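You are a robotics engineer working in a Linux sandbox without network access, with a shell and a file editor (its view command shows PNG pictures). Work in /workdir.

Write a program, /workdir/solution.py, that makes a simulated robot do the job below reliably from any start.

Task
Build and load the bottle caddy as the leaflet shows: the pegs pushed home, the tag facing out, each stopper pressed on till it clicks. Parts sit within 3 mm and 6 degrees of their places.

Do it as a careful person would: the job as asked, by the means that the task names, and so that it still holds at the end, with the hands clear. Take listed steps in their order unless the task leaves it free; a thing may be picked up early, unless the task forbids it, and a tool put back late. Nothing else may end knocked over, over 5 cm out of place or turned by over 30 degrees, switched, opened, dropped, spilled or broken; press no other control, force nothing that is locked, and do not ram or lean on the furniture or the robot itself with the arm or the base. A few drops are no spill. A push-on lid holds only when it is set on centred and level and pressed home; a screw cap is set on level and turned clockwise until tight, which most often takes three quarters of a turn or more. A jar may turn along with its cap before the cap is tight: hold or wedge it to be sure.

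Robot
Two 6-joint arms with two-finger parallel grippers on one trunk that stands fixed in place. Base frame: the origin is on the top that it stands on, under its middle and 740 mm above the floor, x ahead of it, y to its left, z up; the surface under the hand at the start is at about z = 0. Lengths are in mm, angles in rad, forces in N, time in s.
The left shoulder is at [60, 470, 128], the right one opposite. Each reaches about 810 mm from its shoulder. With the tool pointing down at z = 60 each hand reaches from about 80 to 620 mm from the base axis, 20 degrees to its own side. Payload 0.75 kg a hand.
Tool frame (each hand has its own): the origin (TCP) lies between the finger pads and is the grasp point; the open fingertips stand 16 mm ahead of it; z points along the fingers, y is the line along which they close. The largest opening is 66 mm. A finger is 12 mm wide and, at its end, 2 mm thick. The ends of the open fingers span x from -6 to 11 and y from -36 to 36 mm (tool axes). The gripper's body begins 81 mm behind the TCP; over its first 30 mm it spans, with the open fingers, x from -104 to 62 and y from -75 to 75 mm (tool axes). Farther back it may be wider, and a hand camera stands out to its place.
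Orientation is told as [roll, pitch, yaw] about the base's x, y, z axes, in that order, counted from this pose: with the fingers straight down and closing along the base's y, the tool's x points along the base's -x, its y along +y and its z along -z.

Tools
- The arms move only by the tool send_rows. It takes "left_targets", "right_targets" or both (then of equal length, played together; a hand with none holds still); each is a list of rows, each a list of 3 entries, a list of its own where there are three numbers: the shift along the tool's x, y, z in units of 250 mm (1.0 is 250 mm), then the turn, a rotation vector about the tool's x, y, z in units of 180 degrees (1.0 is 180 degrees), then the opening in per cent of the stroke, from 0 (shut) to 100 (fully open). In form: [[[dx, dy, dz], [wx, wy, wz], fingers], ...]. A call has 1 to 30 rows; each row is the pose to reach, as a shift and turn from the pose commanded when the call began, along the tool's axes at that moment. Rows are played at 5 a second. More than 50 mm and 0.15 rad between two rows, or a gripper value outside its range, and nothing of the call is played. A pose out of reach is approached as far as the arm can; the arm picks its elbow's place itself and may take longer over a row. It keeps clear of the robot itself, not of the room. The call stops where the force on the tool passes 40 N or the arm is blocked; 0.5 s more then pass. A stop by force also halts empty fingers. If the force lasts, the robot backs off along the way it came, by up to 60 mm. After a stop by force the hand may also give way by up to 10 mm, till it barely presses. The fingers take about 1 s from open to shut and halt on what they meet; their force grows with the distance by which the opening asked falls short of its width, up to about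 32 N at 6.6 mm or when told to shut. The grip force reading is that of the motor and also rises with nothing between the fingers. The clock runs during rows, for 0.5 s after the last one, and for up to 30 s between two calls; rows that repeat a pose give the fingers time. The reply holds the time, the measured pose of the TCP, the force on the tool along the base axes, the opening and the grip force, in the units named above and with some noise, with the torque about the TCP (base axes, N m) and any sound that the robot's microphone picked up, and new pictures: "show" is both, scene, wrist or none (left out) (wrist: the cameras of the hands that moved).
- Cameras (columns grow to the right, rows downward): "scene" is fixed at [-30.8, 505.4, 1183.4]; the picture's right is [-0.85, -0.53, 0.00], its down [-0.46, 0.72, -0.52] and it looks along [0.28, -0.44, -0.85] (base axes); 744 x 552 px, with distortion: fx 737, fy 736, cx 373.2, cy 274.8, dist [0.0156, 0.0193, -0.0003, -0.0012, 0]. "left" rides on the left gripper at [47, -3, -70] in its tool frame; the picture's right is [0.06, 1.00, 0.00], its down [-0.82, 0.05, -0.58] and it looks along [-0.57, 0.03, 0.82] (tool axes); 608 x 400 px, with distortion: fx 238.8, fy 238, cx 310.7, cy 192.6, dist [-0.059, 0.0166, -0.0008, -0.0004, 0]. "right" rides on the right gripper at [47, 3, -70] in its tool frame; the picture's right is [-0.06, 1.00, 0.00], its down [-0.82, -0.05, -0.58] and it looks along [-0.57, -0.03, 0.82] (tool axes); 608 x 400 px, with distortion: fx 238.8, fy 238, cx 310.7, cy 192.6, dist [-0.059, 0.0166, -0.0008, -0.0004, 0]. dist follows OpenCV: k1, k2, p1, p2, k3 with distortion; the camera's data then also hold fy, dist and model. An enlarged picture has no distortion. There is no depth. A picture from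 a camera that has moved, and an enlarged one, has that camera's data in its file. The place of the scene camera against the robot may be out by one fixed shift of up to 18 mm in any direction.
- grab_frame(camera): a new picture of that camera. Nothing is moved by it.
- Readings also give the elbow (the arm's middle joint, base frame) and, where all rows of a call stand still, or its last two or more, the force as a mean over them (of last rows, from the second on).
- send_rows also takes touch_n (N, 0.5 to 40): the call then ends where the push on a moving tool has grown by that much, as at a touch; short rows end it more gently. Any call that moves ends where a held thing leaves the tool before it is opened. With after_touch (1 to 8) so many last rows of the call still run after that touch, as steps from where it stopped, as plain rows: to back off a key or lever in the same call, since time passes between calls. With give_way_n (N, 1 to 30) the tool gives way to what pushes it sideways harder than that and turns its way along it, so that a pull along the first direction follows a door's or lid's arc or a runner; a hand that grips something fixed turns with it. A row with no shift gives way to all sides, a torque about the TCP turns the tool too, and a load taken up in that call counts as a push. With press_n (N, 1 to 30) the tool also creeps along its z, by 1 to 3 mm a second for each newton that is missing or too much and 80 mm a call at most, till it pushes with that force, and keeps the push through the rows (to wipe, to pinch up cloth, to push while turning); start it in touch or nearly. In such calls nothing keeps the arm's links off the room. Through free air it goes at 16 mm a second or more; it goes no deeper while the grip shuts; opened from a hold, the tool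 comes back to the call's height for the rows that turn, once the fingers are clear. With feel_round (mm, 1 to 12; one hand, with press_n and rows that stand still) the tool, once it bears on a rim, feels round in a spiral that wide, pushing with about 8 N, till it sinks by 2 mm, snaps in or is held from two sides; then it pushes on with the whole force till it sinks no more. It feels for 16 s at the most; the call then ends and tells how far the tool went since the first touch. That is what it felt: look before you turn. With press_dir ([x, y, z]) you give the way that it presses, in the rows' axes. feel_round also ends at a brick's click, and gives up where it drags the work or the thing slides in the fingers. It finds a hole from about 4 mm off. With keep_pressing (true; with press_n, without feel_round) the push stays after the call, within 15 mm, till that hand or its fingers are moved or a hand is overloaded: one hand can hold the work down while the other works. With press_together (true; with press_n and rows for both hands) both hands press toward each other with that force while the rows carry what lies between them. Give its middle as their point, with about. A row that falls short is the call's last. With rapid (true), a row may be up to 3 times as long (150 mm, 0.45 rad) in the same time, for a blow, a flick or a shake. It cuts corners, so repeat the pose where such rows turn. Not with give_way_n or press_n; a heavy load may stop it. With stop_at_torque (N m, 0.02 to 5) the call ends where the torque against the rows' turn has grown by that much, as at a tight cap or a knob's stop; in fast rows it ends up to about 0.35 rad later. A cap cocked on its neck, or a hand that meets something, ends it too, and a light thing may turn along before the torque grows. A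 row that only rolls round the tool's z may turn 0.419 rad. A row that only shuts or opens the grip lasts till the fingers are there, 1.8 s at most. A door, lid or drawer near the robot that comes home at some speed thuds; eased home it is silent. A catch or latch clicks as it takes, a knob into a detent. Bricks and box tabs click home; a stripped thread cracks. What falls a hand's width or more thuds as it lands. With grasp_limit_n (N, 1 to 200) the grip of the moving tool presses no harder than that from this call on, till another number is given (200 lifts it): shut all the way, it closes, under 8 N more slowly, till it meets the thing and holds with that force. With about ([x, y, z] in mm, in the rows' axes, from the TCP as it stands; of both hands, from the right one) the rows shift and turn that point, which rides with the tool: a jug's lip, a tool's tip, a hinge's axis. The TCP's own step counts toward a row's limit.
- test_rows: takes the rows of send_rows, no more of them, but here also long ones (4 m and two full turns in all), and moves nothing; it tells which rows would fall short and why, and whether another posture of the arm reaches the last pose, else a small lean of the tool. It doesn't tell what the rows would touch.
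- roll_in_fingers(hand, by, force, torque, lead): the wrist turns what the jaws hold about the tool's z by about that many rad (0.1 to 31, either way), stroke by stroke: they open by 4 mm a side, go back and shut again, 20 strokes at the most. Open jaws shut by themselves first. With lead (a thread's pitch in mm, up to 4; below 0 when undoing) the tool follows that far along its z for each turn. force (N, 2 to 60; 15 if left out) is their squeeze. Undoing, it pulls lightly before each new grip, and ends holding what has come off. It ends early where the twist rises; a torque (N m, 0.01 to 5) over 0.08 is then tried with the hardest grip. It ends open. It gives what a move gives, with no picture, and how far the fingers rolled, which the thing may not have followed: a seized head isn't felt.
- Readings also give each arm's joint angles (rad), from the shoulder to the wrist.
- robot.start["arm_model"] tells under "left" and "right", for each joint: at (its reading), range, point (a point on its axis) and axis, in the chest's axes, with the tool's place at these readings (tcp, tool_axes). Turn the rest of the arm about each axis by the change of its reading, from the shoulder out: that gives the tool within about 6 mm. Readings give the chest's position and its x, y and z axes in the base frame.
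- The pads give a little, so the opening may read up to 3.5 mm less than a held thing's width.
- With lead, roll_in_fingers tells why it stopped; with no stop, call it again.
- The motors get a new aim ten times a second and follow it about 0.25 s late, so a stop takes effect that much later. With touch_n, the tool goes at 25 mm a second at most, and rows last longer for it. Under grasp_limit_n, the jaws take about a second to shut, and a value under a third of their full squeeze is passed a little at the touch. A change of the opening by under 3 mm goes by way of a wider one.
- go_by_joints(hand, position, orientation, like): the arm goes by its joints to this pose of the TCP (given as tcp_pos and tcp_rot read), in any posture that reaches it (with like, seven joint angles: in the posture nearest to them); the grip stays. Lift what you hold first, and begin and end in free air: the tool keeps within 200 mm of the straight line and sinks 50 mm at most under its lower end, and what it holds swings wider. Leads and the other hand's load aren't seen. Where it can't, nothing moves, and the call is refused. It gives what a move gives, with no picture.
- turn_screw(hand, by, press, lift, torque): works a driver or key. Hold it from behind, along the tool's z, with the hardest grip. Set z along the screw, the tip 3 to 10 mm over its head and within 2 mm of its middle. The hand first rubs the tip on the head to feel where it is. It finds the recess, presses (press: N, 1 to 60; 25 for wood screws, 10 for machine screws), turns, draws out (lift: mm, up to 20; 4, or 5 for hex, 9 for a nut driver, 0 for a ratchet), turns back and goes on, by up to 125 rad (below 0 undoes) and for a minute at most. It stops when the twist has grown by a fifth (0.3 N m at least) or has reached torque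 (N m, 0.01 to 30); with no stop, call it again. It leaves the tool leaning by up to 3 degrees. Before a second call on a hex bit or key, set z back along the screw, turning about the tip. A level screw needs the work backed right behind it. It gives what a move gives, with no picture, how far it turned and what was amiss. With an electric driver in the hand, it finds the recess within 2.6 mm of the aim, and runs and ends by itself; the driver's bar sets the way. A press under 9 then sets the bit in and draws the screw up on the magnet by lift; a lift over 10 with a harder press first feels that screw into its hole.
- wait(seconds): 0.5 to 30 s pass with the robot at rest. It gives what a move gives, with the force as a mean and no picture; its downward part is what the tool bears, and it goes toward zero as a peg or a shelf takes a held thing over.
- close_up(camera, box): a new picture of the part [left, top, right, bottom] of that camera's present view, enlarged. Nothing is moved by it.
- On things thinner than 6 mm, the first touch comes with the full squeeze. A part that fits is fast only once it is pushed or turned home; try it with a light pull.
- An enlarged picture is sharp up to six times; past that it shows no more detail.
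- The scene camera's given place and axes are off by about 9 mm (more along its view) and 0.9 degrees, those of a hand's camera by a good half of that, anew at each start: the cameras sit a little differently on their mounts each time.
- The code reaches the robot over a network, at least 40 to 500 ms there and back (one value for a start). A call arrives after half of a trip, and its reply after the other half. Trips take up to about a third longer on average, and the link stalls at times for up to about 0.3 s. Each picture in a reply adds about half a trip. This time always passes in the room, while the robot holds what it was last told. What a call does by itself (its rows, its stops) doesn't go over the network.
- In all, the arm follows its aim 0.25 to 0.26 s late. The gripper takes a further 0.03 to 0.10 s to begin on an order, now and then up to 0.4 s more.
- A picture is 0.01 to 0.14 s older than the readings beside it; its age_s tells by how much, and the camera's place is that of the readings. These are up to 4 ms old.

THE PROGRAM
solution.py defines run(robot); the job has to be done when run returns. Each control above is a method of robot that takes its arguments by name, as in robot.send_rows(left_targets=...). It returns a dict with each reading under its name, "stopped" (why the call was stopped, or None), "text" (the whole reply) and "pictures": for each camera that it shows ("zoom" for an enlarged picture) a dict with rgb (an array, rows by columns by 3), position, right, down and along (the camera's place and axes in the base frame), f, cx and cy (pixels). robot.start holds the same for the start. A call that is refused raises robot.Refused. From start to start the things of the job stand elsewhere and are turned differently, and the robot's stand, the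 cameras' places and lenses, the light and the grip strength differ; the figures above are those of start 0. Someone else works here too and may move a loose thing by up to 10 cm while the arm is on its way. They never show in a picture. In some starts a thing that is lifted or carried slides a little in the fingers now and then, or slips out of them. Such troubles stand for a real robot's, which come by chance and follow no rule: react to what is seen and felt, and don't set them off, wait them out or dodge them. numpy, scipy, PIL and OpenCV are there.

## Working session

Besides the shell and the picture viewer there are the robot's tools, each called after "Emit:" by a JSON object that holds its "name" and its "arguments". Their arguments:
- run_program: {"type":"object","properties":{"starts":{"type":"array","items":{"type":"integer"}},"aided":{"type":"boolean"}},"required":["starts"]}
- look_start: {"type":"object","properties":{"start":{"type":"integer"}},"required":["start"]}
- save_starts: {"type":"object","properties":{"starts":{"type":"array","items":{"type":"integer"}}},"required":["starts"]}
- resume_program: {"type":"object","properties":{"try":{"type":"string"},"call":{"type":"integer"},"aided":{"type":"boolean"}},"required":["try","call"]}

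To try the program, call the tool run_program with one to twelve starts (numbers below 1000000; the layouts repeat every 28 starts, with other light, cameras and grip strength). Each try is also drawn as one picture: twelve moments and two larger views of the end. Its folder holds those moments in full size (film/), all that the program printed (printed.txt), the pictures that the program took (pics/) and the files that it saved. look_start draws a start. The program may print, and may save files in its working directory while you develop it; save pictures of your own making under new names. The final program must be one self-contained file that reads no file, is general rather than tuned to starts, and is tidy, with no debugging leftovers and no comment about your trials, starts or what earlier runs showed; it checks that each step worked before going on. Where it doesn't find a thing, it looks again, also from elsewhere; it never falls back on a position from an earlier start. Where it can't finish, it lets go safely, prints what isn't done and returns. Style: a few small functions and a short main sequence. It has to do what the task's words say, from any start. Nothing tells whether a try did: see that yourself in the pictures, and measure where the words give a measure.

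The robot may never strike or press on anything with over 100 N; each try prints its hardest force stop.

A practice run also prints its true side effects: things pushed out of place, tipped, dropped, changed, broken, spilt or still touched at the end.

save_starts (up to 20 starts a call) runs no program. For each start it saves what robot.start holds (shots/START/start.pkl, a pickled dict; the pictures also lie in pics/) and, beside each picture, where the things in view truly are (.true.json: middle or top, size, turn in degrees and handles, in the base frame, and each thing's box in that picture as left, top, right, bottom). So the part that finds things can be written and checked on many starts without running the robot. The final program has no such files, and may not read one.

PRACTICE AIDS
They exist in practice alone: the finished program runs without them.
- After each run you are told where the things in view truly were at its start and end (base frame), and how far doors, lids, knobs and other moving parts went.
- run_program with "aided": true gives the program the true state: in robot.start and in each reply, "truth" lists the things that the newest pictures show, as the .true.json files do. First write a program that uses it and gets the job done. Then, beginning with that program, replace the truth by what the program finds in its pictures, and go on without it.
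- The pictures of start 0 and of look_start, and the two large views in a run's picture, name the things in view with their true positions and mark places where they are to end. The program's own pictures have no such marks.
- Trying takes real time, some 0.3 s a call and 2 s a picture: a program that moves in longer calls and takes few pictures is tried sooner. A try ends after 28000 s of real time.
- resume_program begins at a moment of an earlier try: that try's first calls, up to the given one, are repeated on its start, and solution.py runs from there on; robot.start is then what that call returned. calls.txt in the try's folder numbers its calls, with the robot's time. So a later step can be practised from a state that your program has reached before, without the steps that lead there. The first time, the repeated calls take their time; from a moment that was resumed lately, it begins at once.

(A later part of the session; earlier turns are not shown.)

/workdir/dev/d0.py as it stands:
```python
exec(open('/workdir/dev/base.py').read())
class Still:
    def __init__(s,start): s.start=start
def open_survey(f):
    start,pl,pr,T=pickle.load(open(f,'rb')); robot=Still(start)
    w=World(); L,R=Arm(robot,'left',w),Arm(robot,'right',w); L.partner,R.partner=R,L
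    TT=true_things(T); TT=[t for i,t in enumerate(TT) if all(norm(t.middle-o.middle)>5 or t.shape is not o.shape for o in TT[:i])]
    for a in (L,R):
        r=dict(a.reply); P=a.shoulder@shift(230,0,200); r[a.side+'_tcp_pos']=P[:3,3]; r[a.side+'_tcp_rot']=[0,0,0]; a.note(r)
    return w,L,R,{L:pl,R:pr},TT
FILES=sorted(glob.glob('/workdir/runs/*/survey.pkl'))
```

```bash
cd /workdir && cat build.sh && wc -l src/* && cat src/h_find.py
```

```text
#!/bin/bash
# build.sh [dev main]: solution.py from src (and a practice main, if given)
cd /workdir; cat src/*.py > solution.py
if [ -n "$1" ]; then sed -n '/^#DEV/,$p' dev/base.py >> solution.py; cat "$@" >> solution.py; fi
python3 -m py_compile solution.py
   113 src/a_geometry.py
   176 src/b_shapes.py
   156 src/c_vision.py
   101 src/d_kinematics.py
    87 src/e_world.py
   330 src/f_arm.py
    74 src/g_look.py
   245 src/h_find.py
   141 src/j_handle.py
   238 src/k_fit.py
   246 src/l_plan.py
   296 src/m_main.py
  2203 total


# ---------------------------------------------------------------- finding things by their colours

TINTS = np.array([[(-25, -12, -5), (14, 12, 5)], [(-20, 42, -20), (35, 95, -4)], [(-50, 68, -45), (5, 150, -16)],
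                  [(-48, 38, -3), (5, 90, 10)], [(-48, 17, -6), (-5, 38, 3)], [(-40, 35, 13), (20, 120, 60)],
                  [(-18, 43, -60), (35, 140, -14)], [(-7, 17, -10), (40, 53, 2)], [(-48, 38, -3), (-8, 85, 10)],
                  [(-48, 20, -50), (-5, 45, -7)], [(-32, 48, -20), (30, 100, -4)]]) / 100
ROOM_COLOURS = [colour for colour in range(len(COLOURS)) if colour not in BOTTLES]
WAYS = np.array([(turn(z=2.4 * k) @ turn(y=np.arccos(1 - (k + 0.5) / 60)))[:3, 2] for k in range(120)])
LYING = turn(y=np.pi / 2)
TURNED = np.array([turn(z=2.4 * k) for k in range(60)])
RESTS = {PEG: TURNED @ shift(z=9) @ LYING, LEAFLET_FOOT: [turn(z=yaw * DEG) for yaw in range(-102, -77, 4)],
         **dict.fromkeys(STOPPERS.values(), TURNED @ (20 * [np.eye(4), shift(z=28) @ DOWN, shift(z=14) @ LYING]))}
SLOTS = {HANDLE: shift(0, 50, 8), DIVIDER: shift(0, -5, 8), TAG: shift(0, -55, 8)}
SPOTTED = (5, 5, 0.2, 0.1, 0.1, 6)


def within_table(spots, margin=0):
    return (abs(spots[..., 0] - 305) < 375 - margin) & (abs(spots[..., 1]) < 600 - margin)


def covered(view, pixels):
    blank = np.zeros_like(view.free)
    return cv2.fillConvexPoly(blank, cv2.convexHull(pixels.astype(np.int32)), 1) if len(pixels) else blank


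def colour_votes(view):
    """How each pixel speaks for a thing that would show each colour there; the table's blue is the standard."""
    tints = tint(view.soft)
    spots = view.at_height(np.dstack(np.indices(view.free.shape)[::-1]), 0)
    near = within_table(spots) & (view.free > 0)
    table = tints[near] if near.any() else tints[0]
    tints = (tints - np.median(table[table[:, 1] <= np.percentile(table[:, 1], 35)], axis=0))[:, :, None]
    fits = ((tints > TINTS[:, 0]) & (tints < TINTS[:, 1])).all(3)
    blue = np.argwhere(ndimage.binary_opening(fits[..., TABLE] & near, iterations=3))
    votes = fits.astype(np.int8) * 2 - fits[..., TABLE, None] - ~ndimage.maximum_filter(fits, (5, 5, 1))
    votes[..., TABLE] = -4 * ~fits[..., TABLE]
    votes[..., ROOM_COLOURS] *= (covered(view, blue[:, ::-1]) | within_table(spots, 100))[..., None] > 0
    return votes * (view.free[..., None] > 0)


def unexplained(view, known):
    """A view's colour votes without those that known things account for."""
    if view.votes is None:
        view.votes = colour_votes(view)
    votes = view.votes.copy()
    for thing in known:
        points = apply(thing.pose, thing.shape.edges(np.zeros(3))[0])
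        pixels = view.project(points[apply(inverse(view.pose), points)[:, 2] > 20])
        rows, columns = np.nonzero(cv2.dilate(covered(view, pixels), np.ones((5, 5))))
        own = (view.votes[rows, columns][:, thing.shape.colours] > 0).any(1) | (thing.shape is LEAFLET)
        votes[rows[own], columns[own]] = votes[rows, columns, TABLE] = 0
        votes[rows, columns] += votes[rows, columns] == -1
    return votes


class Sketch:
    """A thing with what is on it, as points of its colours and of the table round it, seen from all sides."""

    def __init__(self, family):
        corners = apply(inverse(family[0].pose), np.concatenate([thing.corners for thing in family]))
        self.middle, self.sizes = (corners.min(0) + corners.max(0)) / 2, np.ptp(corners, axis=0)
        self.power = 1 if family[0].shape is LEAFLET_FOOT else 3
        self.points, self.colours = (np.array(column) for column in zip(*(self.from_side(family, way) for way in WAYS)))

    def from_side(self, family, way):
        across, pose, cell = unit(np.cross(way, UP)), family[0].pose, norm(self.sizes) / 30 + 0.2
        grid = (np.indices((37, 37)).reshape(2, -1).T - 18) * cell
        eye, rays = self.middle + 500 * way, grid @ [across, np.cross(way, across)] - 500 * way
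        depth, colours = cast_things(family, apply(pose, eye), rays @ pose[:3, :3].T)
        off, nearest = ndimage.distance_transform_edt(np.isinf(depth).reshape(37, 37), return_indices=True)
        points = eye + rays * depth.reshape(37, 37)[tuple(nearest)].reshape(-1, 1)
        shares = np.isfinite(depth) / np.sqrt(np.bincount(colours)[colours])
        picks = np.r_[np.searchsorted(np.cumsum(shares), np.linspace(0.004, 0.996, 120) * shares.sum()),
                      CHANCE.choice(np.flatnonzero(abs(off - 1.6 - 3 / cell) < 0.7), 40)]
        return points[picks], colours[picks]

    def scores(self, view, votes, poses):
        """For each pose, the mean vote of the pixels that the points fall on."""
        seen = inverse(view.pose) @ poses
        spin, origin = seen[:, :3, :3], seen[:, None, :3, 3]
        sides = ((-origin @ spin - self.middle)[:, 0] @ WAYS.T).argmax(1)
        local = self.points[sides] @ np.swapaxes(spin, 1, 2) + origin
        pixels = view.centre + 0.5 + view.f * local[..., :2] / np.maximum(local[..., 2:], 1e-3)
        pixels = np.clip(pixels, 0, np.array(view.free.shape[::-1]) - 1).astype(int)
        return votes[pixels[..., 1], pixels[..., 0], self.colours[sides]].sum(1) / 240

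    def climb(self, polls, poses):
        """The pose near one of these that suits the views' votes best, and how well it does."""
        for scale in (1, 0.8, 0.6, 0.4, 0.3, 0.15, 0):
            merits = sum(np.maximum(self.scores(view, votes, poses), -0.4) ** self.power for view, votes in polls)
            poses = np.resize(poses[np.argsort(-merits)[:20]], (300, 4, 4))
            steps = CHANCE.normal(size=(len(poses), 3)) * scale * (np.arange(len(poses)) > 0)[:, None]
            middles = poses[:, :2, :3] @ self.middle + poses[:, :2, 3] + steps[:, :2] * np.median(self.sizes) / 7
            spins = Rotation.from_rotvec(steps[:, 2:] * min(0.16, 25 / norm(self.sizes)) * UP)
            poses[:, :3, :3] = spins.as_matrix() @ poses[:, :3, :3]
            poses[:, :2, 3] = middles - poses[:, :2, :3] @ self.middle
        return poses[0], merits.max()

    def seeds(self, view, votes, rests, known):
        """Poses on the table, not behind known things, that put the thing over pixels of its colours."""
        pixels = [np.argwhere(votes[..., colour] > 0)[:, ::-1] for colour in np.unique(self.colours)]
        pixels = np.concatenate([CHANCE.permutation(found)[:400] for found in pixels])
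        spots = view.at_height(pixels, CHANCE.uniform(0, 2 * apply(rests[0], self.middle)[2], (len(pixels), 1)))
        spots = spots[within_table(spots) & (view.cast(pixels, known)[0] > apply(inverse(view.pose), spots)[:, 2] + 15)]
        return np.array([shift(*(spot - apply(rest, self.middle))[:2]) @ rest
                         for spot, rest in zip(spots, itertools.cycle(rests))])


def confirm(world, views, family, pose):
    """Enter a thing at a pose and measure it, unless it is a loose part whose outline none of the views shows there."""
    thing, former, things = family[0], family[0].local, world.things
    world.things = things + [part for part in family if part not in things]
    world.place(thing, pose, SPOTTED)
    seen = [world.observe(view.recalled(), part) for view, part in itertools.product(views, family)]
    if thing.shape in KINDS and not any(seen):
        thing.local, world.things = former, things
        return False
    return True


def find(world, views, family):
    """Look in the views for a thing with what is on it, and enter it in the world; tells whether it was found."""
    thing, sketch = family[0], Sketch(family)
    known = [other for other in world.things if other not in (world.room, *family)]
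    polls = [(view, unexplained(view.recalled(), known)) for view in views]
    seeds = [sketch.seeds(view, votes, RESTS.get(thing.shape, TURNED), known) for view, votes in polls]
    guesses = [sketch.climb([poll], poses)[0] for poll, poses in zip(polls, seeds) if len(poses)]
    for _ in range(3):
        pose, merit = sketch.climb(polls, np.array(guesses)) if guesses else (None, 0)
        if merit < 0.25:
            break
        merits = np.array([sketch.climb([poll], pose[None])[1] for poll in polls])
        if confirm(world, [views[k] for k in np.argsort(-merits) if merits[k] > 0.2 ** sketch.power], family, pose):
            return True
        guesses = [guess for guess in guesses if norm((guess - pose)[:2, 3]) > 50]
    return False


def kit(world):
    """The things to look for, the large ones first, each with what is on it."""
    stand, foot = Thing("stand", STAND, np.eye(4)), Thing("leaflet", LEAFLET_FOOT, np.eye(4))
    boards = [world.loosen(Thing(name, shape, SLOTS[shape], stand), (1.5, 0.7, 0.2, 1.5, 0.2, 0.5))
              for name, shape in (("handle", HANDLE), ("divider", DIVIDER), ("tag", TAG))]
    large = [("caddy", CADDY)] + 2 * [("green bottle", BOTTLES[GREEN]), ("brown bottle", BOTTLES[BROWN])]
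    small = ([("block", STRIP)] + 2 * [("peg", PEG)]
             + 2 * [("white stopper", STOPPERS[WHITE])] + 2 * [("yellow stopper", STOPPERS[YELLOW])])
    large, small = ([[Thing(name, shape, np.eye(4))] for name, shape in things] for things in (large, small))
    return [[stand] + boards, *large, [foot, Thing("leaflet", LEAFLET, turn(x=-28 * DEG), foot)], *small]


def face_holder(world, views, caddy, former):
    """Of the caddy's four turns, take the one that best suits its outline and the brass of the tag's holder."""
    def merit(pose):
        caddy.local, total = pose, 5 * pose[:3, 0] @ former[:3, 0]
        for view in views:
            pixels = view.recalled().project(apply(pose, CADDY.points[CADDY.points[:, 1] < -78]))
            pixels = np.round(pixels[view.shows(pixels)]).astype(int)
            columns, rows = pixels[view.cast(pixels, world.things)[1] == BRASS].T
            total += ((view.votes[rows, columns, BRASS] > 0) - 0.05).sum() + 30 * world.match(view, caddy).share
        return total

    world.place(caddy, max([caddy.local @ turn(z=k * np.pi / 2) for k in range(4)], key=merit), SPOTTED)


def overhead_view(arms):
    """A picture of the fixed camera, without what the arms hide."""
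    world, view = arms[0].world, View(arms[0].robot.grab_frame(camera="scene")["pictures"]["scene"])
    view.camera = world.overhead = world.overhead or world.loosen(Frame(view.told), (12, 12, 18, 1, 1, 1))
    for arm in arms:
        arm.mask(view.recalled())
    return view


def search(arms, views, family, tries=6):
    """Find a thing, looking again where the views so far show least, and first near where it was."""
    world, thing, former = arms[0].world, family[0], family[0].pose
    for attempt in range(tries + 1):
        found = find(world, views, family)
        if found and thing.shape is CADDY:
            face_holder(world, views, thing, former)
        for arm in arms:
            arm.note(arm.reply)
        if found or attempt == tries:
            return found
        spots = CHANCE.uniform((0, -540, 5), (610, 540, 5), (600, 3))
        others = [other for other in world.things if other not in (world.room, *family)]
        spots = spots[np.min([gaps(other, spots) for other in others], axis=0) > 12]
        seen = norm(spots - former[:3, 3], axis=1) / 60 * (thing in world.things)
        for view in views:
            rays = spots - view.pose[:3, 3]
            in_sight = view.shows(view.project(spots)) & (cast_things(others, view.pose[:3, 3], rays)[0] > 1)
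            seen += in_sight * 2 * view.f / norm(rays, axis=1)
        arm = min(arms, key=lambda arm: norm(arm.shoulder[:3, 3] - spots[seen.argmin()]))
        with suppress(Trouble):
            park(arm.partner)
            view_from_aside(arm, spots[seen.argmin(), None], [UP], 420, 0.8)
        views.append(arm.view(arm.robot.grab_frame(camera=arm.side)["pictures"][arm.side]))


def look_for(arm, thing):
    """Find a thing that isn't where it was."""
    arms, thing = [arm, arm.partner], thing.parent or thing
    views = [overhead_view(arms), arm.view(arm.robot.grab_frame(camera=arm.side)["pictures"][arm.side])]
    if not search(arms, views, arm.world.family(thing)):
        raise Lost(f"the {thing.name} can't be found")


def check_table(arms):
    """Look for each thing in whose place the fixed camera sees the bare table."""
    world, view = arms[0].world, overhead_view(arms)
    bare = colour_votes(view)[..., RED] == -2
    for thing in world.all(CADDY, STAND, STRIP, PEG, *BOTTLES.values(), *STOPPERS.values()):
        points = apply(thing.pose, thing.shape.edges(np.zeros(3))[0])
        pixels = view.project(points - 4 * unit(points - thing.middle))
        columns, rows = np.round(pixels[view.shows(pixels)]).astype(int).T
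        if thing.parent is None and bare[rows, columns].sum() > (0.6 if thing.shape is PEG else 0.3) * len(points):
            look_for(min(arms, key=lambda arm: norm(arm.pose[:3, 3] - thing.middle)), thing)


def take_stock(arms):
    """Look the table over, find everything on it, and learn the errors of arms and cameras on the way."""
    world, views = arms[0].world, []
    for arm in arms:
        pictures = survey(arm)
        arm.find_fingers(pictures)
        views += [arm.view(picture) for picture in pictures]
        arm.note(arm.reply)
    views.append(overhead_view(arms))
    families = kit(world)
    doubts = world.cover.copy()
    for family in families:
        needed = family[0].shape not in (STRIP, LEAFLET_FOOT)
        if not search(arms, views, family, 8 if needed else 1) and needed:
            raise Lost(f"a {family[0].name} can't be found")
    world.cover = np.pad(doubts, (0, len(world.cover) - len(doubts)))
    things = [thing for family in families for thing in family if thing in world.things]
    for thing in things:
        world.loosen(thing, 0 if thing.parent else SPOTTED)
    for view, thing in itertools.product(views[3:] + views[:3], things):
        world.observe(view.recalled(), thing)
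    for arm in arms:
        arm.note(arm.reply)
    world.room.local = shift(max(640, *(thing.corners[:, 0].max() + 50 * (thing.shape in KINDS) for thing in things)))
```

```bash
cd /workdir && cat src/e_world.py src/g_look.py && cat dev/d11.py dev/d9.py
```

```text
# ---------------------------------------------------------------- what is believed to be where

ADRIFT = (100, 100, 0.2, 0.1, 0.1, 40)
RATTLED = (1.5, 0.7, 0.3, 2, 0.5, 0.7)
NUDGED = (4, 4, 0, 0, 0, 3)
SHOVED = (15, 15, 0, 0, 0, 10)


class World:
    """A Kalman filter over the poses of the things and the errors of arms and cameras."""

    def __init__(self):
        self.frames, self.cover, self.heard = [], np.zeros((0, 0)), []
        self.room, self.overhead = Thing("room", ROOM, shift(640)), None
        self.things = [self.room, Thing("post", POST, np.eye(4)), Thing("pole", POLE, shift(z=60) @ turn(y=-18 * DEG)),
                       Thing("foot", FOOT, shift(60, 470)), Thing("foot", FOOT, shift(60, -470))]

    def all(self, *shapes):
        return [thing for thing in self.things if thing.shape in shapes]

    def family(self, thing):
        return [thing] + [other for other in self.things if other.parent is thing]

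    def slots(self, frame):
        if frame not in self.frames:
            self.frames.append(frame)
            self.cover = np.pad(self.cover, (0, 6))
        return slice(6 * self.frames.index(frame), 6 * self.frames.index(frame) + 6)

    def loosen(self, frame, doubt, axes=None, keep=1.0):
        """Keep a share of the frame's error and add a new doubt to it."""
        slots, spread = self.slots(frame), frame.spread(doubt, axes)
        self.cover[slots] *= keep
        self.cover[:, slots] *= keep
        self.cover[slots, slots] += spread @ spread.T
        return frame

    def place(self, thing, local, doubt, parent=None, axes=None):
        """Begin afresh with a thing's pose."""
        thing.local, thing.parent = local, parent
        if thing not in self.things:
            self.things.append(thing)
        return self.loosen(thing, doubt, axes, keep=0)

    def sway(self, frame):
        """How the frame moves with each of the errors."""
        sway = np.zeros((6, len(self.cover))) if frame.parent is None else self.sway(frame.parent)
        if frame in self.frames:
            sway[:, self.slots(frame)] += frame.effects()
        return sway

    def seen_sway(self, view, thing):
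        return adjoint(inverse(thing.pose)) @ (self.sway(thing) - self.sway(view.camera))

    def match(self, view, thing, doubt=0, axes=None, **options):
        sway, extra = self.seen_sway(view, thing), thing.spread(doubt, axes)
        scale = np.repeat([1, 50], 3)
        sizes, ways = np.linalg.eigh((2 * sway @ self.cover @ sway.T + extra @ extra.T) * np.outer(scale, scale))
        return Match(view, thing, self.things, ways * np.sqrt(sizes + 1e-3) / scale[:, None], **options)

    def learn(self, view, thing, match):
        """Correct all poses by what a match shows."""
        sway = self.seen_sway(view, thing)
        gain = self.cover @ sway.T @ np.linalg.inv(np.eye(6) + match.weight @ sway @ self.cover @ sway.T)
        errors = gain @ (match.weight @ to_twist(inverse(thing.pose) @ match.found.pose) + match.pull)
        self.cover -= gain @ match.weight @ sway @ self.cover
        self.cover = (self.cover + self.cover.T) / 2
        for frame, error in zip(self.frames, errors.reshape(-1, 6)):
            frame.correct(error)
        view.pose = view.camera.pose

    def observe(self, view, thing, *doubts, axes=None):
        """Learn from a view of a thing that may have moved by one of the doubts; tells whether it was seen."""
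        needed, best = 0.6, None
        for doubt in doubts or [0]:
            match = self.match(view, thing, doubt, axes)
            merit = (match.count >= 14) * match.share - 0.08 * max(0, match.surprise - 3)
            if merit > needed:
                needed, best = merit + 0.18, (doubt, match)
            needed = max(needed, merit + 0.1)
            if needed > 0.98:
                break
        if best:
            self.learn(view, self.loosen(thing, best[0], axes), best[1])
        return best is not None


# ---------------------------------------------------------------- choosing where to look from and how to grip

SIGHT_LINE = shift(47, 0, -70) @ turn(y=-10 * DEG)
HOVER = 70.0


def aiming(eye, spot, roll):
    """The tool pose that shows a spot in the part of the picture which the fingers leave free."""
    along = unit(np.subtract(spot, eye))
    lean = turn(*unit(np.cross(-UP, along)) * np.arccos(-along[2]))
    return shift(*eye) @ lean @ turn(z=roll) @ DOWN @ inverse(SIGHT_LINE)


def park(arm):
    home = arm.shoulder @ shift(230, 0, 200) @ DOWN
    if norm((home - arm.pose)[:3, 3]) > 50:
        arm.travel(home)


def strain(arm, tools, opening=None, ignore=(), partner=False, least=2.0):
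    """How awkward each tool pose is; without end if it is out of reach or too near to something."""
    joints = arm.postures(tools)
    spare = joint_room(joints)
    cost = np.full(spare.shape, np.inf)
    if (spare > 0).any():
        room = arm.room(joints[spare > 0], opening, ignore=ignore, partner=partner) - least
        cost[spare > 0] = np.where(room > 0, np.exp(-abs(room) / 6) + np.exp(-spare[spare > 0] / 0.2), np.inf)
    tried = sum(np.exp(-norm((joints - failed) * STRIDE, axis=-1) / 8) for failed in arm.failed_takes)
    return cost + 0.8 * tried + 4 / (1 + np.exp(foot_gap(joints) / 5))


def view_from_aside(arm, points, wanted=None, distance=300, steepness=0.25):
    """Bring the camera to where it sees the points freely, if possible along one of the wanted directions."""
    spot = np.mean(points, axis=0)
    ways = unit(CHANCE.normal(size=(1300, 3)))
    ways = ways[ways[:, 2] > steepness]
    stretch = 0.85 + CHANCE.exponential(0.35, len(ways))
    eyes = spot + ways * distance * stretch[:, None]
    rolls = np.arctan2(-ways[:, 1], -ways[:, 0]) + CHANCE.normal(size=len(ways)) * ways[:, 2] ** 4 * 2
    tools = np.array([aiming(eye, spot, roll) for eye, roll in zip(eyes, rolls)])
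    cost = strain(arm, tools, partner=True, least=25) + 0.15 * norm(arm.postures(tools) - arm.joints, axis=1)
    cost += 4 * np.maximum(stretch - 1.25, 0)
    if wanted is not None:
        cost += 6 * (1 - (ways @ np.transpose(wanted)).max(1))
    centres, radii = arm.partner.balls(arm.partner.joints)
    best = np.argsort(cost)[:30]
    for k in best:
        rays = points - eyes[k]
        nearest = eyes[k] + np.clip((centres - eyes[k]) @ rays.T / (rays ** 2).sum(1), 0, 1)[..., None] * rays
        hidden = (norm(nearest - centres[:, None], axis=2) < radii[:, None] + 3).any(0)
        for thing in arm.world.things:
            if gaps(thing, points).min() > 3:
                hidden |= thing.shape.cast(apply(inverse(thing.pose), eyes[k]), rays @ thing.pose[:3, :3])[0] < 1
        cost[k] += 8 * hidden.mean()
    if not np.isfinite(cost.min()):
        raise Trouble(f"the {arm.side} camera can't get a view")
    arm.travel(tools[best[np.argmin(cost[best])]])
    if arm.opening < STROKE and not arm.load:
        arm.open(STROKE)


def survey(arm):
    """Pictures of the arm's half of the table from high above."""
    side, pictures = np.sign(arm.shoulder[1, 3]), []
    for eye, spot, roll in (((300, 470, 410), (300, 500), -90), ((320, 330, 410), (320, 320), -90),
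                            ((280, 230, 420), (280, 150), -90), ((280, 130, 410), (290, 0), -90),
                            ((170, 150, 410), (140, 150), 0), ((200, 260, 430), (320, 170), 0),
                            ((290, 130, 420), (500, 190), 10)):
        tool = aiming(np.multiply(eye, (1, side, 1)), (spot[0], side * spot[1], 0), side * roll * DEG)
        pictures.append(arm.play([arm.postures(tool)], rest=2, show="wrist")["pictures"][arm.side])
    park(arm)
    return pictures
# first things of take_stock with several seeds; prints each accepted match
exec(open('/workdir/dev/d0.py').read())
exec(open('/workdir/dev/m_common.py').read())
f=sys.argv[1]; s=int(f.split('start')[1].split('/')[0]); TT=true_things(truth(s%28)); _l=World.learn; LOG=[]
def learn(w,v,t,m):
    if t.name!='fingers': LOG.append('%s%d:%.2f/%d/%.1f'%(t.name[:2],V.index(v),m.share,m.count,m.surprise))
    _l(w,v,t,m)
World.learn=learn
for seed in eval(sys.argv[2]):
    CHANCE=np.random.default_rng(seed); w,L,R,pics,_=open_survey(f); start=L.robot.start; V=[]; LOG.clear(); arms=[L,R]
    for a in arms:
        a.find_fingers(pics[a]); V+=[a.view(p) for p in pics[a]]; a.note(a.reply)
    L.robot.grab_frame=lambda camera:start; old=[a.reply for a in arms]
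    if 'parked' not in start: [a.note(start) for a in arms]
    V.append(overhead_view(arms)); [a.note(r) for a,r in zip(arms,old)]; out=[]
    for fam in kit(w)[:5]:
        ok=search(arms,V,fam,0); t=fam[0]; out.append('%s %.1f %s %.0f'%(t.name[:5],MERIT[0],t.middle[:2].round(),heading(t.pose[:3,0])/DEG))
    print(seed,*out,(R.parent.offsets/DEG).round(1),(L.parent.offsets/DEG).round(1))
    if len(sys.argv)>3: print('   ',*LOG)
# take_stock offline on surveys: merit, best edge share, error against the layout's truth; tints of the stoppers' tops
exec(open('/workdir/dev/d0.py').read())
exec(open('/workdir/dev/m_common.py').read())
SH=[]; _m=World.match
def matched(w,v,t,*a,**k):
    m=_m(w,v,t,*a,**k); SH.append((t.shape,(m.count>=14)*m.share)); return m
World.match=matched
for f in sys.argv[1:]:
    w,L,R,pics,_=open_survey(f); s=int(f.split('start')[1].split('/')[0]); TT=true_things(truth(s%28)); log=[]; start=L.robot.start; V=[]; t0=time.time()
    survey=lambda a:pics[a]
    def overhead_view(arms,real=globals().setdefault('_ov',overhead_view)):
        L.robot.grab_frame=lambda camera:start; old=[a.reply for a in arms]
        if 'parked' not in start: [a.note(start) for a in arms]
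        v=real(arms); [a.note(r) for a,r in zip(arms,old)]; return v
    def search(arms,views,fam,tries,real=globals().setdefault('_se',search)):
        V[:]=views; SH.clear(); ok=real(arms,views,fam,0); t=fam[0]
        log.append((t.name,ok,MERIT[0],max([x for q,x in SH if q is t.shape],default=0),min([norm(o.middle-t.middle) for o in TT if o.shape is t.shape],default=-1),t.middle)); return True
    CHANCE=np.random.default_rng(s+int(os.environ.get('SEED',0))); take_stock([L,R]); tints={}
    v=V[-1].recalled(); log.append(('leaflet',1,0,0,0,[(t.name,Sketch([t]).scores(v,v.votes,t.pose[None])[0],(lambda m:(m.count>=14)*m.share)(w.match(v,t,SPOTTED))) for t in w.things if t.shape in KINDS and not t.parent]))
    for t in w.all(*STOPPERS.values()):
        for v in V:
            v.recalled(); u=np.round(v.project(apply(t.pose,np.c_[CHANCE.uniform(-8,8,(12,2)),np.full(12,28)]))).astype(int)
            if v.shows(u).all() and t.pose[2,2]>0.9 and (v.cast(u,w.things)[0]>v.cast(u,[t])[0]-1).all():
                T=tint(v.soft); spots=v.at_height(np.dstack(np.indices(v.free.shape)[::-1]),0); tab=T[within_table(spots)&(v.free>0)]
                tints.setdefault(t.name,[]).append(np.median(T[u[:,1],u[:,0]],0)-np.median(tab[tab[:,1]<=np.percentile(tab[:,1],35)],axis=0))
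    pickle.dump((log,tints),open(f.replace('survey.pkl','d9.pkl'),'wb'))
    print(f[5:-11],'%.0fs'%(time.time()-t0),*['%s m%.1f s%.2f e%.0f%s'%(n[:8],m,sh,e,'' if ok else ' MISSING') for n,ok,m,sh,e,_ in log if n not in('leaflet','block') and(not ok or m<1 or sh<0.75 or e>15)],flush=True)
```

```bash
cd /workdir && cat src/a_geometry.py src/c_vision.py && cat dev/m_common.py dev/m_all.py
```

```text
"""Builds and loads the bottle caddy: divider, handle, two pegs, tag, four bottles and four stoppers.

The parts are found by their colours and measured by fitting their shapes to the edges in the pictures. One Kalman
filter holds their poses together with the errors of the arms and cameras. For each step the hand and grip are chosen
by reach and clearance; one hand fits the part while the other watches or holds the caddy, and the part is then
measured in its seat before the next step begins. Lengths are in mm.
"""
import itertools
import re
from contextlib import contextmanager, suppress
from functools import partial

import cv2
import numpy as np
from scipy import ndimage
from scipy.spatial.transform import Rotation

cv2.setNumThreads(1)
DEG = np.pi / 180
DOWN = np.diag([-1.0, 1.0, -1.0, 1.0])
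UP = np.array([0.0, 0.0, 1.0])
CHANCE = np.random.default_rng(0)
norm = np.linalg.norm


class Trouble(Exception):
    """A step did not work out."""


class Lost(Exception):
    """A thing that the job needs is gone."""


def cheapest(options):
    """Of tuples that begin with a cost, the one with the least."""
    return min(options, key=lambda option: option[0], default=(np.inf,))


# ---------------------------------------------------------------- poses (4 x 4, mm)

def shift(x=0.0, y=0.0, z=0.0):
    pose = np.eye(4)
    pose[:3, 3] = x, y, z
    return pose


def turn(x=0.0, y=0.0, z=0.0):
    pose = np.eye(4)
    pose[:3, :3] = cv2.Rodrigues(np.array([x, y, z], float))[0]
    return pose


def inverse(pose):
    back = np.eye(4)
    back[:3, :3] = pose[:3, :3].T
    back[:3, 3] = -pose[:3, 3] @ pose[:3, :3]
    return back


def apply(pose, points):
    return np.asarray(points, float) @ pose[:3, :3].T + pose[:3, 3]


def from_twist(twist):
    return shift(*twist[:3]) @ turn(*twist[3:])


def to_twist(pose):
    return np.r_[pose[:3, 3], Rotation.from_matrix(pose[:3, :3]).as_rotvec()]


def adjoint(pose):
    """Carries a twist from the pose's own frame to the frame that it is given in."""
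    spin = pose[:3, :3]
    return np.block([[spin, np.cross(pose[:3, 3], spin.T).T], [np.zeros((3, 3)), spin]])


def unit(vectors):
    return vectors / np.maximum(norm(vectors, axis=-1, keepdims=True), 1e-9)


def heading(vector):
    return np.arctan2(vector[1], vector[0])


def on_table(x, y, yaw=0.0, z=0.0):
    return shift(x, y, z) @ turn(z=yaw)


def levelled(pose, z=0.0):
    return on_table(*pose[:2, 3], heading(pose[:3, 0]), z)


class Frame:
    """A pose, given in a parent frame or on the table."""

    def __init__(self, local, parent=None):
        self.local, self.parent = local, parent

    @property
    def pose(self):
        return self.local if self.parent is None else self.parent.pose @ self.local

    def effects(self):
        return adjoint(self.pose)

    def correct(self, error):
        self.local = self.local @ from_twist(error)

    def spread(self, doubt, axes=None):
        """Columns of own twists for a doubt in mm and degrees along the axes (level ones if left out)."""
        axes = shift(*self.pose[:3, 3]) if axes is None else axes
        return adjoint(inverse(self.pose) @ axes) * doubt * np.repeat([1, DEG], 3)


# ---------------------------------------------------------------- fitting shapes to pictures

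def tint(rgb):
    """Colour measures in which shading counts for little."""
    return np.log(rgb + 12.0) @ np.array([[0.12, 0.12, 0.12], [0.7, 0, -0.7], [0.5, -1.0, 0.5]]).T


class View:
    """An undistorted picture, the camera's pose and the part that the fingers leave free."""

    def __init__(self, picture, camera=None):
        self.rgb = np.ascontiguousarray(picture["rgb"], np.uint8)
        self.f, self.centre = picture["f"], np.array([picture["cx"], picture["cy"]], float)
        if picture.get("dist") is not None:
            lens, plain = (np.array([[self.f, 0, self.centre[0]], [0, fy, self.centre[1]], [0, 0, 1]])
                           for fy in (picture["fy"], self.f))
            maps = cv2.initUndistortRectifyMap(lens, np.array(picture["dist"], float), None, plain,
                                               self.rgb.shape[1::-1], cv2.CV_32FC1)
            self.rgb = cv2.remap(self.rgb, *maps, cv2.INTER_CUBIC, borderMode=cv2.BORDER_REPLICATE)
        self.told = shift(*picture["position"])
        axes = np.array([picture["right"], picture["down"], picture["along"]], float)
        self.told[:3, :3] = Rotation.from_matrix(axes.T).as_matrix()
        self.camera, self.pose = camera, self.told
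        self.soft = cv2.GaussianBlur(self.rgb.astype(np.float32), (0, 0), 0.7)
        self.free = np.zeros(self.rgb.shape[:2], np.uint8)
        self.free[3:-3, 3:-3] = 1
        self.votes = None

    def recalled(self):
        """Put the camera, in thought, where it was for this view."""
        arm = self.camera.parent
        if arm is not None:
            arm.note_pose(self.told @ inverse(arm.mount))
        self.pose = self.camera.pose
        return self

    def project(self, points):
        local = apply(inverse(self.pose), points)
        return self.centre + self.f * local[..., :2] / np.maximum(local[..., 2:], 1e-3)

    def rays(self, pixels):
        flat = (np.asarray(pixels, float) - self.centre) / self.f
        return np.concatenate([flat, np.ones_like(flat[..., :1])], -1) @ self.pose[:3, :3].T

    def at_height(self, pixels, z):
        rays = self.rays(pixels)
        return self.pose[:3, 3] + rays * (z - self.pose[2, 3]) / np.minimum(rays[..., 2:], -1e-6)

    def shows(self, pixels):
        column, row = np.clip(pixels, 0, np.array(self.free.shape[::-1]) - 1).astype(int).T
        return self.free[row, column].T > 0

    def sample(self, pixels):
        return cv2.remap(self.soft, pixels.astype(np.float32), None, cv2.INTER_LINEAR, borderMode=cv2.BORDER_REPLICATE)

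    def cast(self, pixels, things):
        """Depth and colour that the given things would show at these pixels."""
        return cast_things(things, self.pose[:3, 3], self.rays(pixels))


def visible_edges(view, thing, others):
    """The thing's edge points in view: places, pixels, normals and the change of tint across each."""
    local, along = thing.shape.edges(apply(inverse(thing.pose), view.pose[:3, 3]))
    points, sharp = apply(thing.pose, local), np.arange(len(local)) < thing.shape.sharp
    pixels = view.project(points)
    depth = apply(inverse(view.pose), points)[:, 2]
    tangent = view.project(apply(thing.pose, local + along)) - pixels
    keep = np.flatnonzero(view.shows(pixels) & (depth > 15) & (norm(tangent, axis=1) * depth > 0.25 * view.f))
    things = [thing] + [other for other in others if other is not thing]
    keep = keep[view.cast(pixels[keep], things)[0] > depth[keep] - 0.3]
    normals = unit(tangent[keep]) @ np.array([[0, 1], [-1, 0]])
    (far_a, colour_a), (far_b, colour_b) = (view.cast(pixels[keep] + side * normals, things) for side in (-0.5, 0.5))
    real = (colour_a != colour_b) | sharp[keep] | (np.maximum(far_a, far_b) > depth[keep] + 8)
    change = tint(COLOURS[colour_b]) - tint(COLOURS[colour_a])
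    return points[keep][real], pixels[keep][real], normals[real], change[real]


def edge_candidates(view, pixels, normals, change, reach):
    """Along each normal, the offsets of the picture's likeliest edges and how well each suits."""
    steps = np.arange(-reach - 2, reach + 3)
    spots = pixels[:, None] + steps[:, None] * normals[:, None]
    line = view.sample(spots)
    slope = norm(line[:, 2:] - line[:, :-2], axis=2)
    before, here, after = slope[:, :-2], slope[:, 1:-1], slope[:, 2:]
    offsets = steps[2:-2] + np.clip((after - before) / (2 * np.maximum(2 * here - before - after, 1e-6)), -0.5, 0.5)
    tints = tint(line)
    seen = tints[:, 4:] - tints[:, :-4]
    size = norm(change, axis=1)[:, None]
    agree = np.einsum("nsk,nk->ns", seen, unit(change))
    coloured = np.clip(agree / (0.5 * size + 1e-6), 0, 1) * np.clip(agree / (norm(seen, axis=2) + 1e-6), 0, 1) ** 2
    shaded = 0.5 * np.clip(abs(seen[..., 0]) / 0.05 - 0.25, 0, 1) / (1 + (norm(seen[..., 1:], axis=2) / 0.25) ** 4)
    plain = 0.25 * np.clip(norm(seen, axis=2) / 0.1 - 0.3, 0, 1) * (agree > -0.5 * norm(seen, axis=2))
    scores = np.max([coloured, plain, shaded * np.exp(-(size / 0.15) ** 2)], axis=0)
    scores *= (here >= before) * (here > after) * view.shows(spots[:, 2:-2])
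    best = np.argsort(-scores, axis=1)[:, :4]
    return np.take_along_axis(offsets, best, 1), np.take_along_axis(scores, best, 1)


def edge_slopes(view, points, normals, pose):
    """How far each edge pixel moves along its normal with a twist of the pose."""
    local = apply(inverse(view.pose), points)
    pull = np.c_[normals, -(normals * local[:, :2]).sum(1) / local[:, 2]] * view.f / local[:, 2:]
    pull = pull @ view.pose[:3, :3].T @ pose[:3, :3]
    return np.c_[pull, np.cross(apply(inverse(pose), points), pull)]


def best_twist(slopes, offsets, scores, so_far, reach):
    """The twist, in units of its doubt, that brings most edges onto a candidate; each edge's support and miss."""
    spread = np.sqrt((slopes ** 2).mean(0)) + 1e-9
    twists = np.random.default_rng(0).normal(size=(24 if reach > 6 else 1, 6)) * np.minimum(1, reach / 3 / spread)
    twists[0] = 0
    for blur in np.geomspace(max(reach / 3, 1), 0.7, 10):
        misses = offsets - (twists @ slopes.T)[..., None]
        likely = scores * np.exp(-0.5 * (misses / blur) ** 2)
        total = likely.sum(2) + 1e-9
        weight = total / (total + 0.15) / (2 * blur ** 2)
        normal = (slopes.T * weight[:, None]) @ slopes + np.eye(6)
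        aims = (likely * offsets).sum(2) / total
        merit = np.log(total + 0.15).sum(1) - 2 * ((twists + so_far) ** 2).sum(1)
        order = np.argsort(-merit)[:max(1, int(0.8 * len(twists)))]
        twists = np.linalg.solve(normal, ((weight * aims) @ slopes - so_far)[..., None])[order, :, 0]
    return twists[0], total[order[0]], aims[order[0]] - slopes @ twists[0]


class Match:
    """Where a view shows a thing that lies within a spread of twists; share is how much of its outline was found."""

    def __init__(self, view, thing, others, spread, edges=visible_edges):
        self.share, self.count, self.surprise = 0.0, 0, 0.0
        self.found = Thing(thing.name, thing.shape, thing.pose)
        others = [other for other in others if other is not thing]
        so_far, reach = np.zeros(6), None
        for last in (False, False, False, True):
            points, pixels, normals, change = edges(view, self.found, others)
            if change.any(1).sum() < 8:
                return
            slopes = edge_slopes(view, points, normals, self.found.pose)
            reach = reach or int(np.clip(2.5 * norm(slopes @ spread) / len(slopes) ** 0.5 + 2, 4, 60))
            offsets, scores = edge_candidates(view, pixels, normals, change, reach)
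            twist, support, misses = best_twist(slopes @ spread, offsets, scores, so_far, reach)
            so_far += twist
            self.found.correct(spread @ twist)
            if last or reach <= 3:
                break
            reach = max(3, reach // 4)
        self.share, self.count = float((support[change.any(1)] > 0.12).mean()), int(change.any(1).sum())
        self.surprise = norm(so_far)
        noise = 0.3 ** 2 + (0.15 * norm(slopes[:, :3], axis=1)) ** 2
        weights, glare = support / (support + 0.15) / noise / max(4, len(slopes) / 24), np.sign(change[:, 0])
        slopes_net = slopes - np.outer(glare, (weights * glare) @ slopes / (weights @ glare ** 2 + 0.6 / noise.mean()))
        weight, pull = (slopes_net.T * weights) @ slopes, (slopes_net.T * weights) @ misses
        depth = np.r_[0.006 * (points.mean(0) - view.pose[:3, 3]) @ self.found.pose[:3, :3], 0, 0, 0]
        discount = np.eye(6) - np.outer(weight @ depth, depth) / (1 + depth @ weight @ depth)
        self.weight, self.pull = discount @ weight, discount @ pull
MERIT=[0]
def _climb(s,*a,real=Sketch.climb):
    r=real(s,*a); MERIT[0]=r[1] if len(a[0])>1 else MERIT[0]; return r
Sketch.climb=_climb
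def errors(w,TT):
    out=[]
    for t in w.things[5:]:
        C=[o for o in TT if o.shape is t.shape]
        if not C: continue
        o=min(C,key=lambda o:norm(o.middle-t.middle)); a=np.arccos(np.clip(o.pose[:3,2]@t.pose[:3,2],-1,1))/DEG if len(t.shape.profile) else norm(tw(inverse(o.pose)@t.pose)[3:])
        out.append((t.name,norm(o.middle-t.middle),a))
    return out
def spy_on(robot):
    obs=World.observe; play=Arm.play; settle=Arm.settle; match=World.match; N=[0,None,False]; M=[]; K=set(robot.start)|{'truth'}
    def rel(w,t):
        if t.shape in BOTTLES.values() and isinstance(t.parent,Thing): return 'at %s'%(t.local[:2,3]-np.sign(t.local[:2,3])*(33.5,36.5)).round(1)
        if not(isinstance(t.parent,Arm) and hasattr(w,'seat')) or t.shape is CADDY or not w.all(CADDY): return ''
        D=inverse(w.all(CADDY)[0].pose@w.seat)@t.pose
        return 'rel %s'%tw(max(D@KINDS[t.shape].turns,key=np.trace)).round(1)
    def matched(w,v,t,*a,**k):
        m=match(w,v,t,*a,**k); M.append((m,tw(inverse(t.pose)@m.found.pose))); return m
    def observe(w,v,t,*a,**k):
        M.clear(); ok=obs(w,v,t,*a,**k); m,d=max(M,key=lambda x:x[0].share)
        if getattr(v,'quiet',0): return ok
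        if N[1] is not v: N[0]+=1; N[1]=v; v.seen=[]
        v.seen.append(t); snap('%03d'%N[0],v,v.seen,w)
        say(f'o{N[0]} c{robot.n} {t.name[-7:]}',*[f'{x.share:.2f}' for x,_ in M],f'/{m.count} s{getattr(m,"surprise",0):.1f}',d.round(1),'' if ok else 'NOT SEEN',rel(w,t)); return ok
    def played(a,*x,**k):
        r=play(a,*x,**k)
        if set(r)-K: say('KEYS',{q:r[q] for q in set(r)-K}); K.update(r)
        extra=[l for l in r['text'].split('\n') if not l.startswith(('left_','right_','chest','time_s','left joints','right joints','picture','stops so'))]
        if extra or a.touching and not N[2]: say(f'c{robot.n} F',np.round(r[a.side+'_wrist_force']),rel(a.world,a.load) if a.load else '',*['EXTRA '+e[:150] for e in extra]); pickle.dump((robot.n,a.side,a.aim,a.joints,a.sag,r.get(a.side+'_mean force')),open('touch.pkl','ab'))
        return r
    def settled(a,*x,**k):
        n=robot.n; N[2]=True; e=settle(a,*x,**k); N[2]=False; say(f'settle {e:.1f} in {robot.n-n}'); return e
    World.observe=observe; World.match=matched; Arm.play=played; Arm.settle=settled
    def told(name,show):
        f=globals()[name]
        def g(*a,**k): say(name.upper(),*show(*a)); return f(*a,**k)
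        globals()[name]=g
    mt=move_together
    def moved(aims,rows):
        mt(aims,rows)
        for a in aims: say(f'c{robot.n} P',np.round(a.reply.get(a.side+'_mean force',[0,0,0])),rel(a.world,a.load) if a.load else apply(inverse(a.world.all(CADDY)[0].pose)@a.pose,(3,0,16)).round(1),a.world.heard or '','EXTRA '+str(a.reply['stopped'] or re.findall('.*out of reach.*',a.reply['text'])) if a.halted else '')
    globals()['move_together']=moved
    ms=measure
    def measured(a,st,c,**k):
        D=ms(a,st,c,**k); say('RESULT',st.part.name,tw(D).round(1),a[0].world.heard,*['TRUE %s tilt %s yaw %s z %s'%(t['name'][-6:],t['tilt'],t['yaw'],t['foot_top_z']) for t in robot.last.get('truth',[]) if st.name in t['name'] and norm(st.part.middle-t['centre'])<25]); return D
    globals()['measure']=measured
    told('braced',lambda a,c,s:(a.side,s)); told('let_go',lambda a,*r:(a.load.name,'tool y in caddy',(inverse(a.world.all(CADDY)[0].pose)@a.pose)[:2,1].round(1),(inverse(a.world.all(CADDY)[0].pose@a.world.seat)@a.load.pose)[:3,3].round(1)))
    told('press_down',lambda *a:()); told('set_aside',lambda *a:()); told('look_for',lambda a,t:(t.name,t.middle.round(),'c%d'%robot.n))
    told('put_down',lambda a,p:(a.side,a.load.name,p[:3,3].round(),p[2,2]))
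    told('take',lambda a,t,*r:(a.side,t.name,t.middle.round(),'c%d'%robot.n))
    told('shift_caddy',lambda c,a,g,wd,m:(a.side,g[:3,3].round(),(m/[1,1,DEG]).round()))
_run,_do,_stock,_survey,_ov,_print=run,do_step,take_stock,survey,overhead_view,print
def print(*a,**k):
    if not k: say('TROUBLE',*a)
    _print(*a,**k)
def run(robot):
    global do_step,take_stock,survey,overhead_view
    robot=Counted(robot); P=[]; N=[0]
    def resume():
        arms,parts=load('/workdir/runs/%s/step%d.ck'%RESUME,robot); w=arms[0].world; c,=w.all(CADDY); N[0]=RESUME[1]; spy_on(robot)
        for s,p in zip(BUILDING+LOADING+CLOSING,parts): s.part=p
        try:
            for st in [s for s in BUILDING+farthest_first(LOADING,arms[1],c)+farthest_first(CLOSING,arms[1],c) if not s.part][:globals().get('STEPS',99)]: do_step(arms,st,c)
        except (Trouble,Lost) as e: print('Stopped',e)
        retire(arms)
    def survey(a): P.append(_survey(a)); return P[-1]
    def overhead_view(arms):
        v=_ov(arms)
        if P: pickle.dump(({**robot.start,'parked':1,'pictures':{**robot.start['pictures'],**robot.last['pictures']}},*P,[]),open('survey.pkl','wb')); P.clear()
        return v
    def take_stock(arms):
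        real=find
        def f(w,v,fam): ok=real(w,v,fam); say('found' if ok else 'LOOK not found',fam[0].name,fam[0].middle.round(),'%.2f'%MERIT[0],len(v)); return ok
        globals()['find']=f; _stock(arms); pickle.dump([(t.name,t.pose,t.middle) for t in arms[0].world.things],open('stock.pkl','wb')); spy_on(robot)
        if globals().get('ONLY_STOCK'): raise Lost('only stock')
    def do_step(arms,st,c):
        say('==',N[0],st.name,robot.n,'cpu %.0f'%time.process_time()); arms[0].world.seat=st.seat; save(f'step{N[0]}',robot,(arms,[s.part for s in BUILDING+LOADING+CLOSING])); N[0]+=1
        _do(arms,st,c)
    resume() if robot.start['time_s']>5 else _run(robot); say('== end',robot.n,'cpu %.0f'%time.process_time())
    if 'truth' in robot.start:
        T={}
        for c in ('scene','left','right'): T.update({(t['name'],*t['centre']):t for t in robot.grab_frame(camera=c).get('truth',[])})
        say('FINAL',*['%s:%s'%(t['name'].split()[-1][:3],t['tilt']) for t in T.values()])
```

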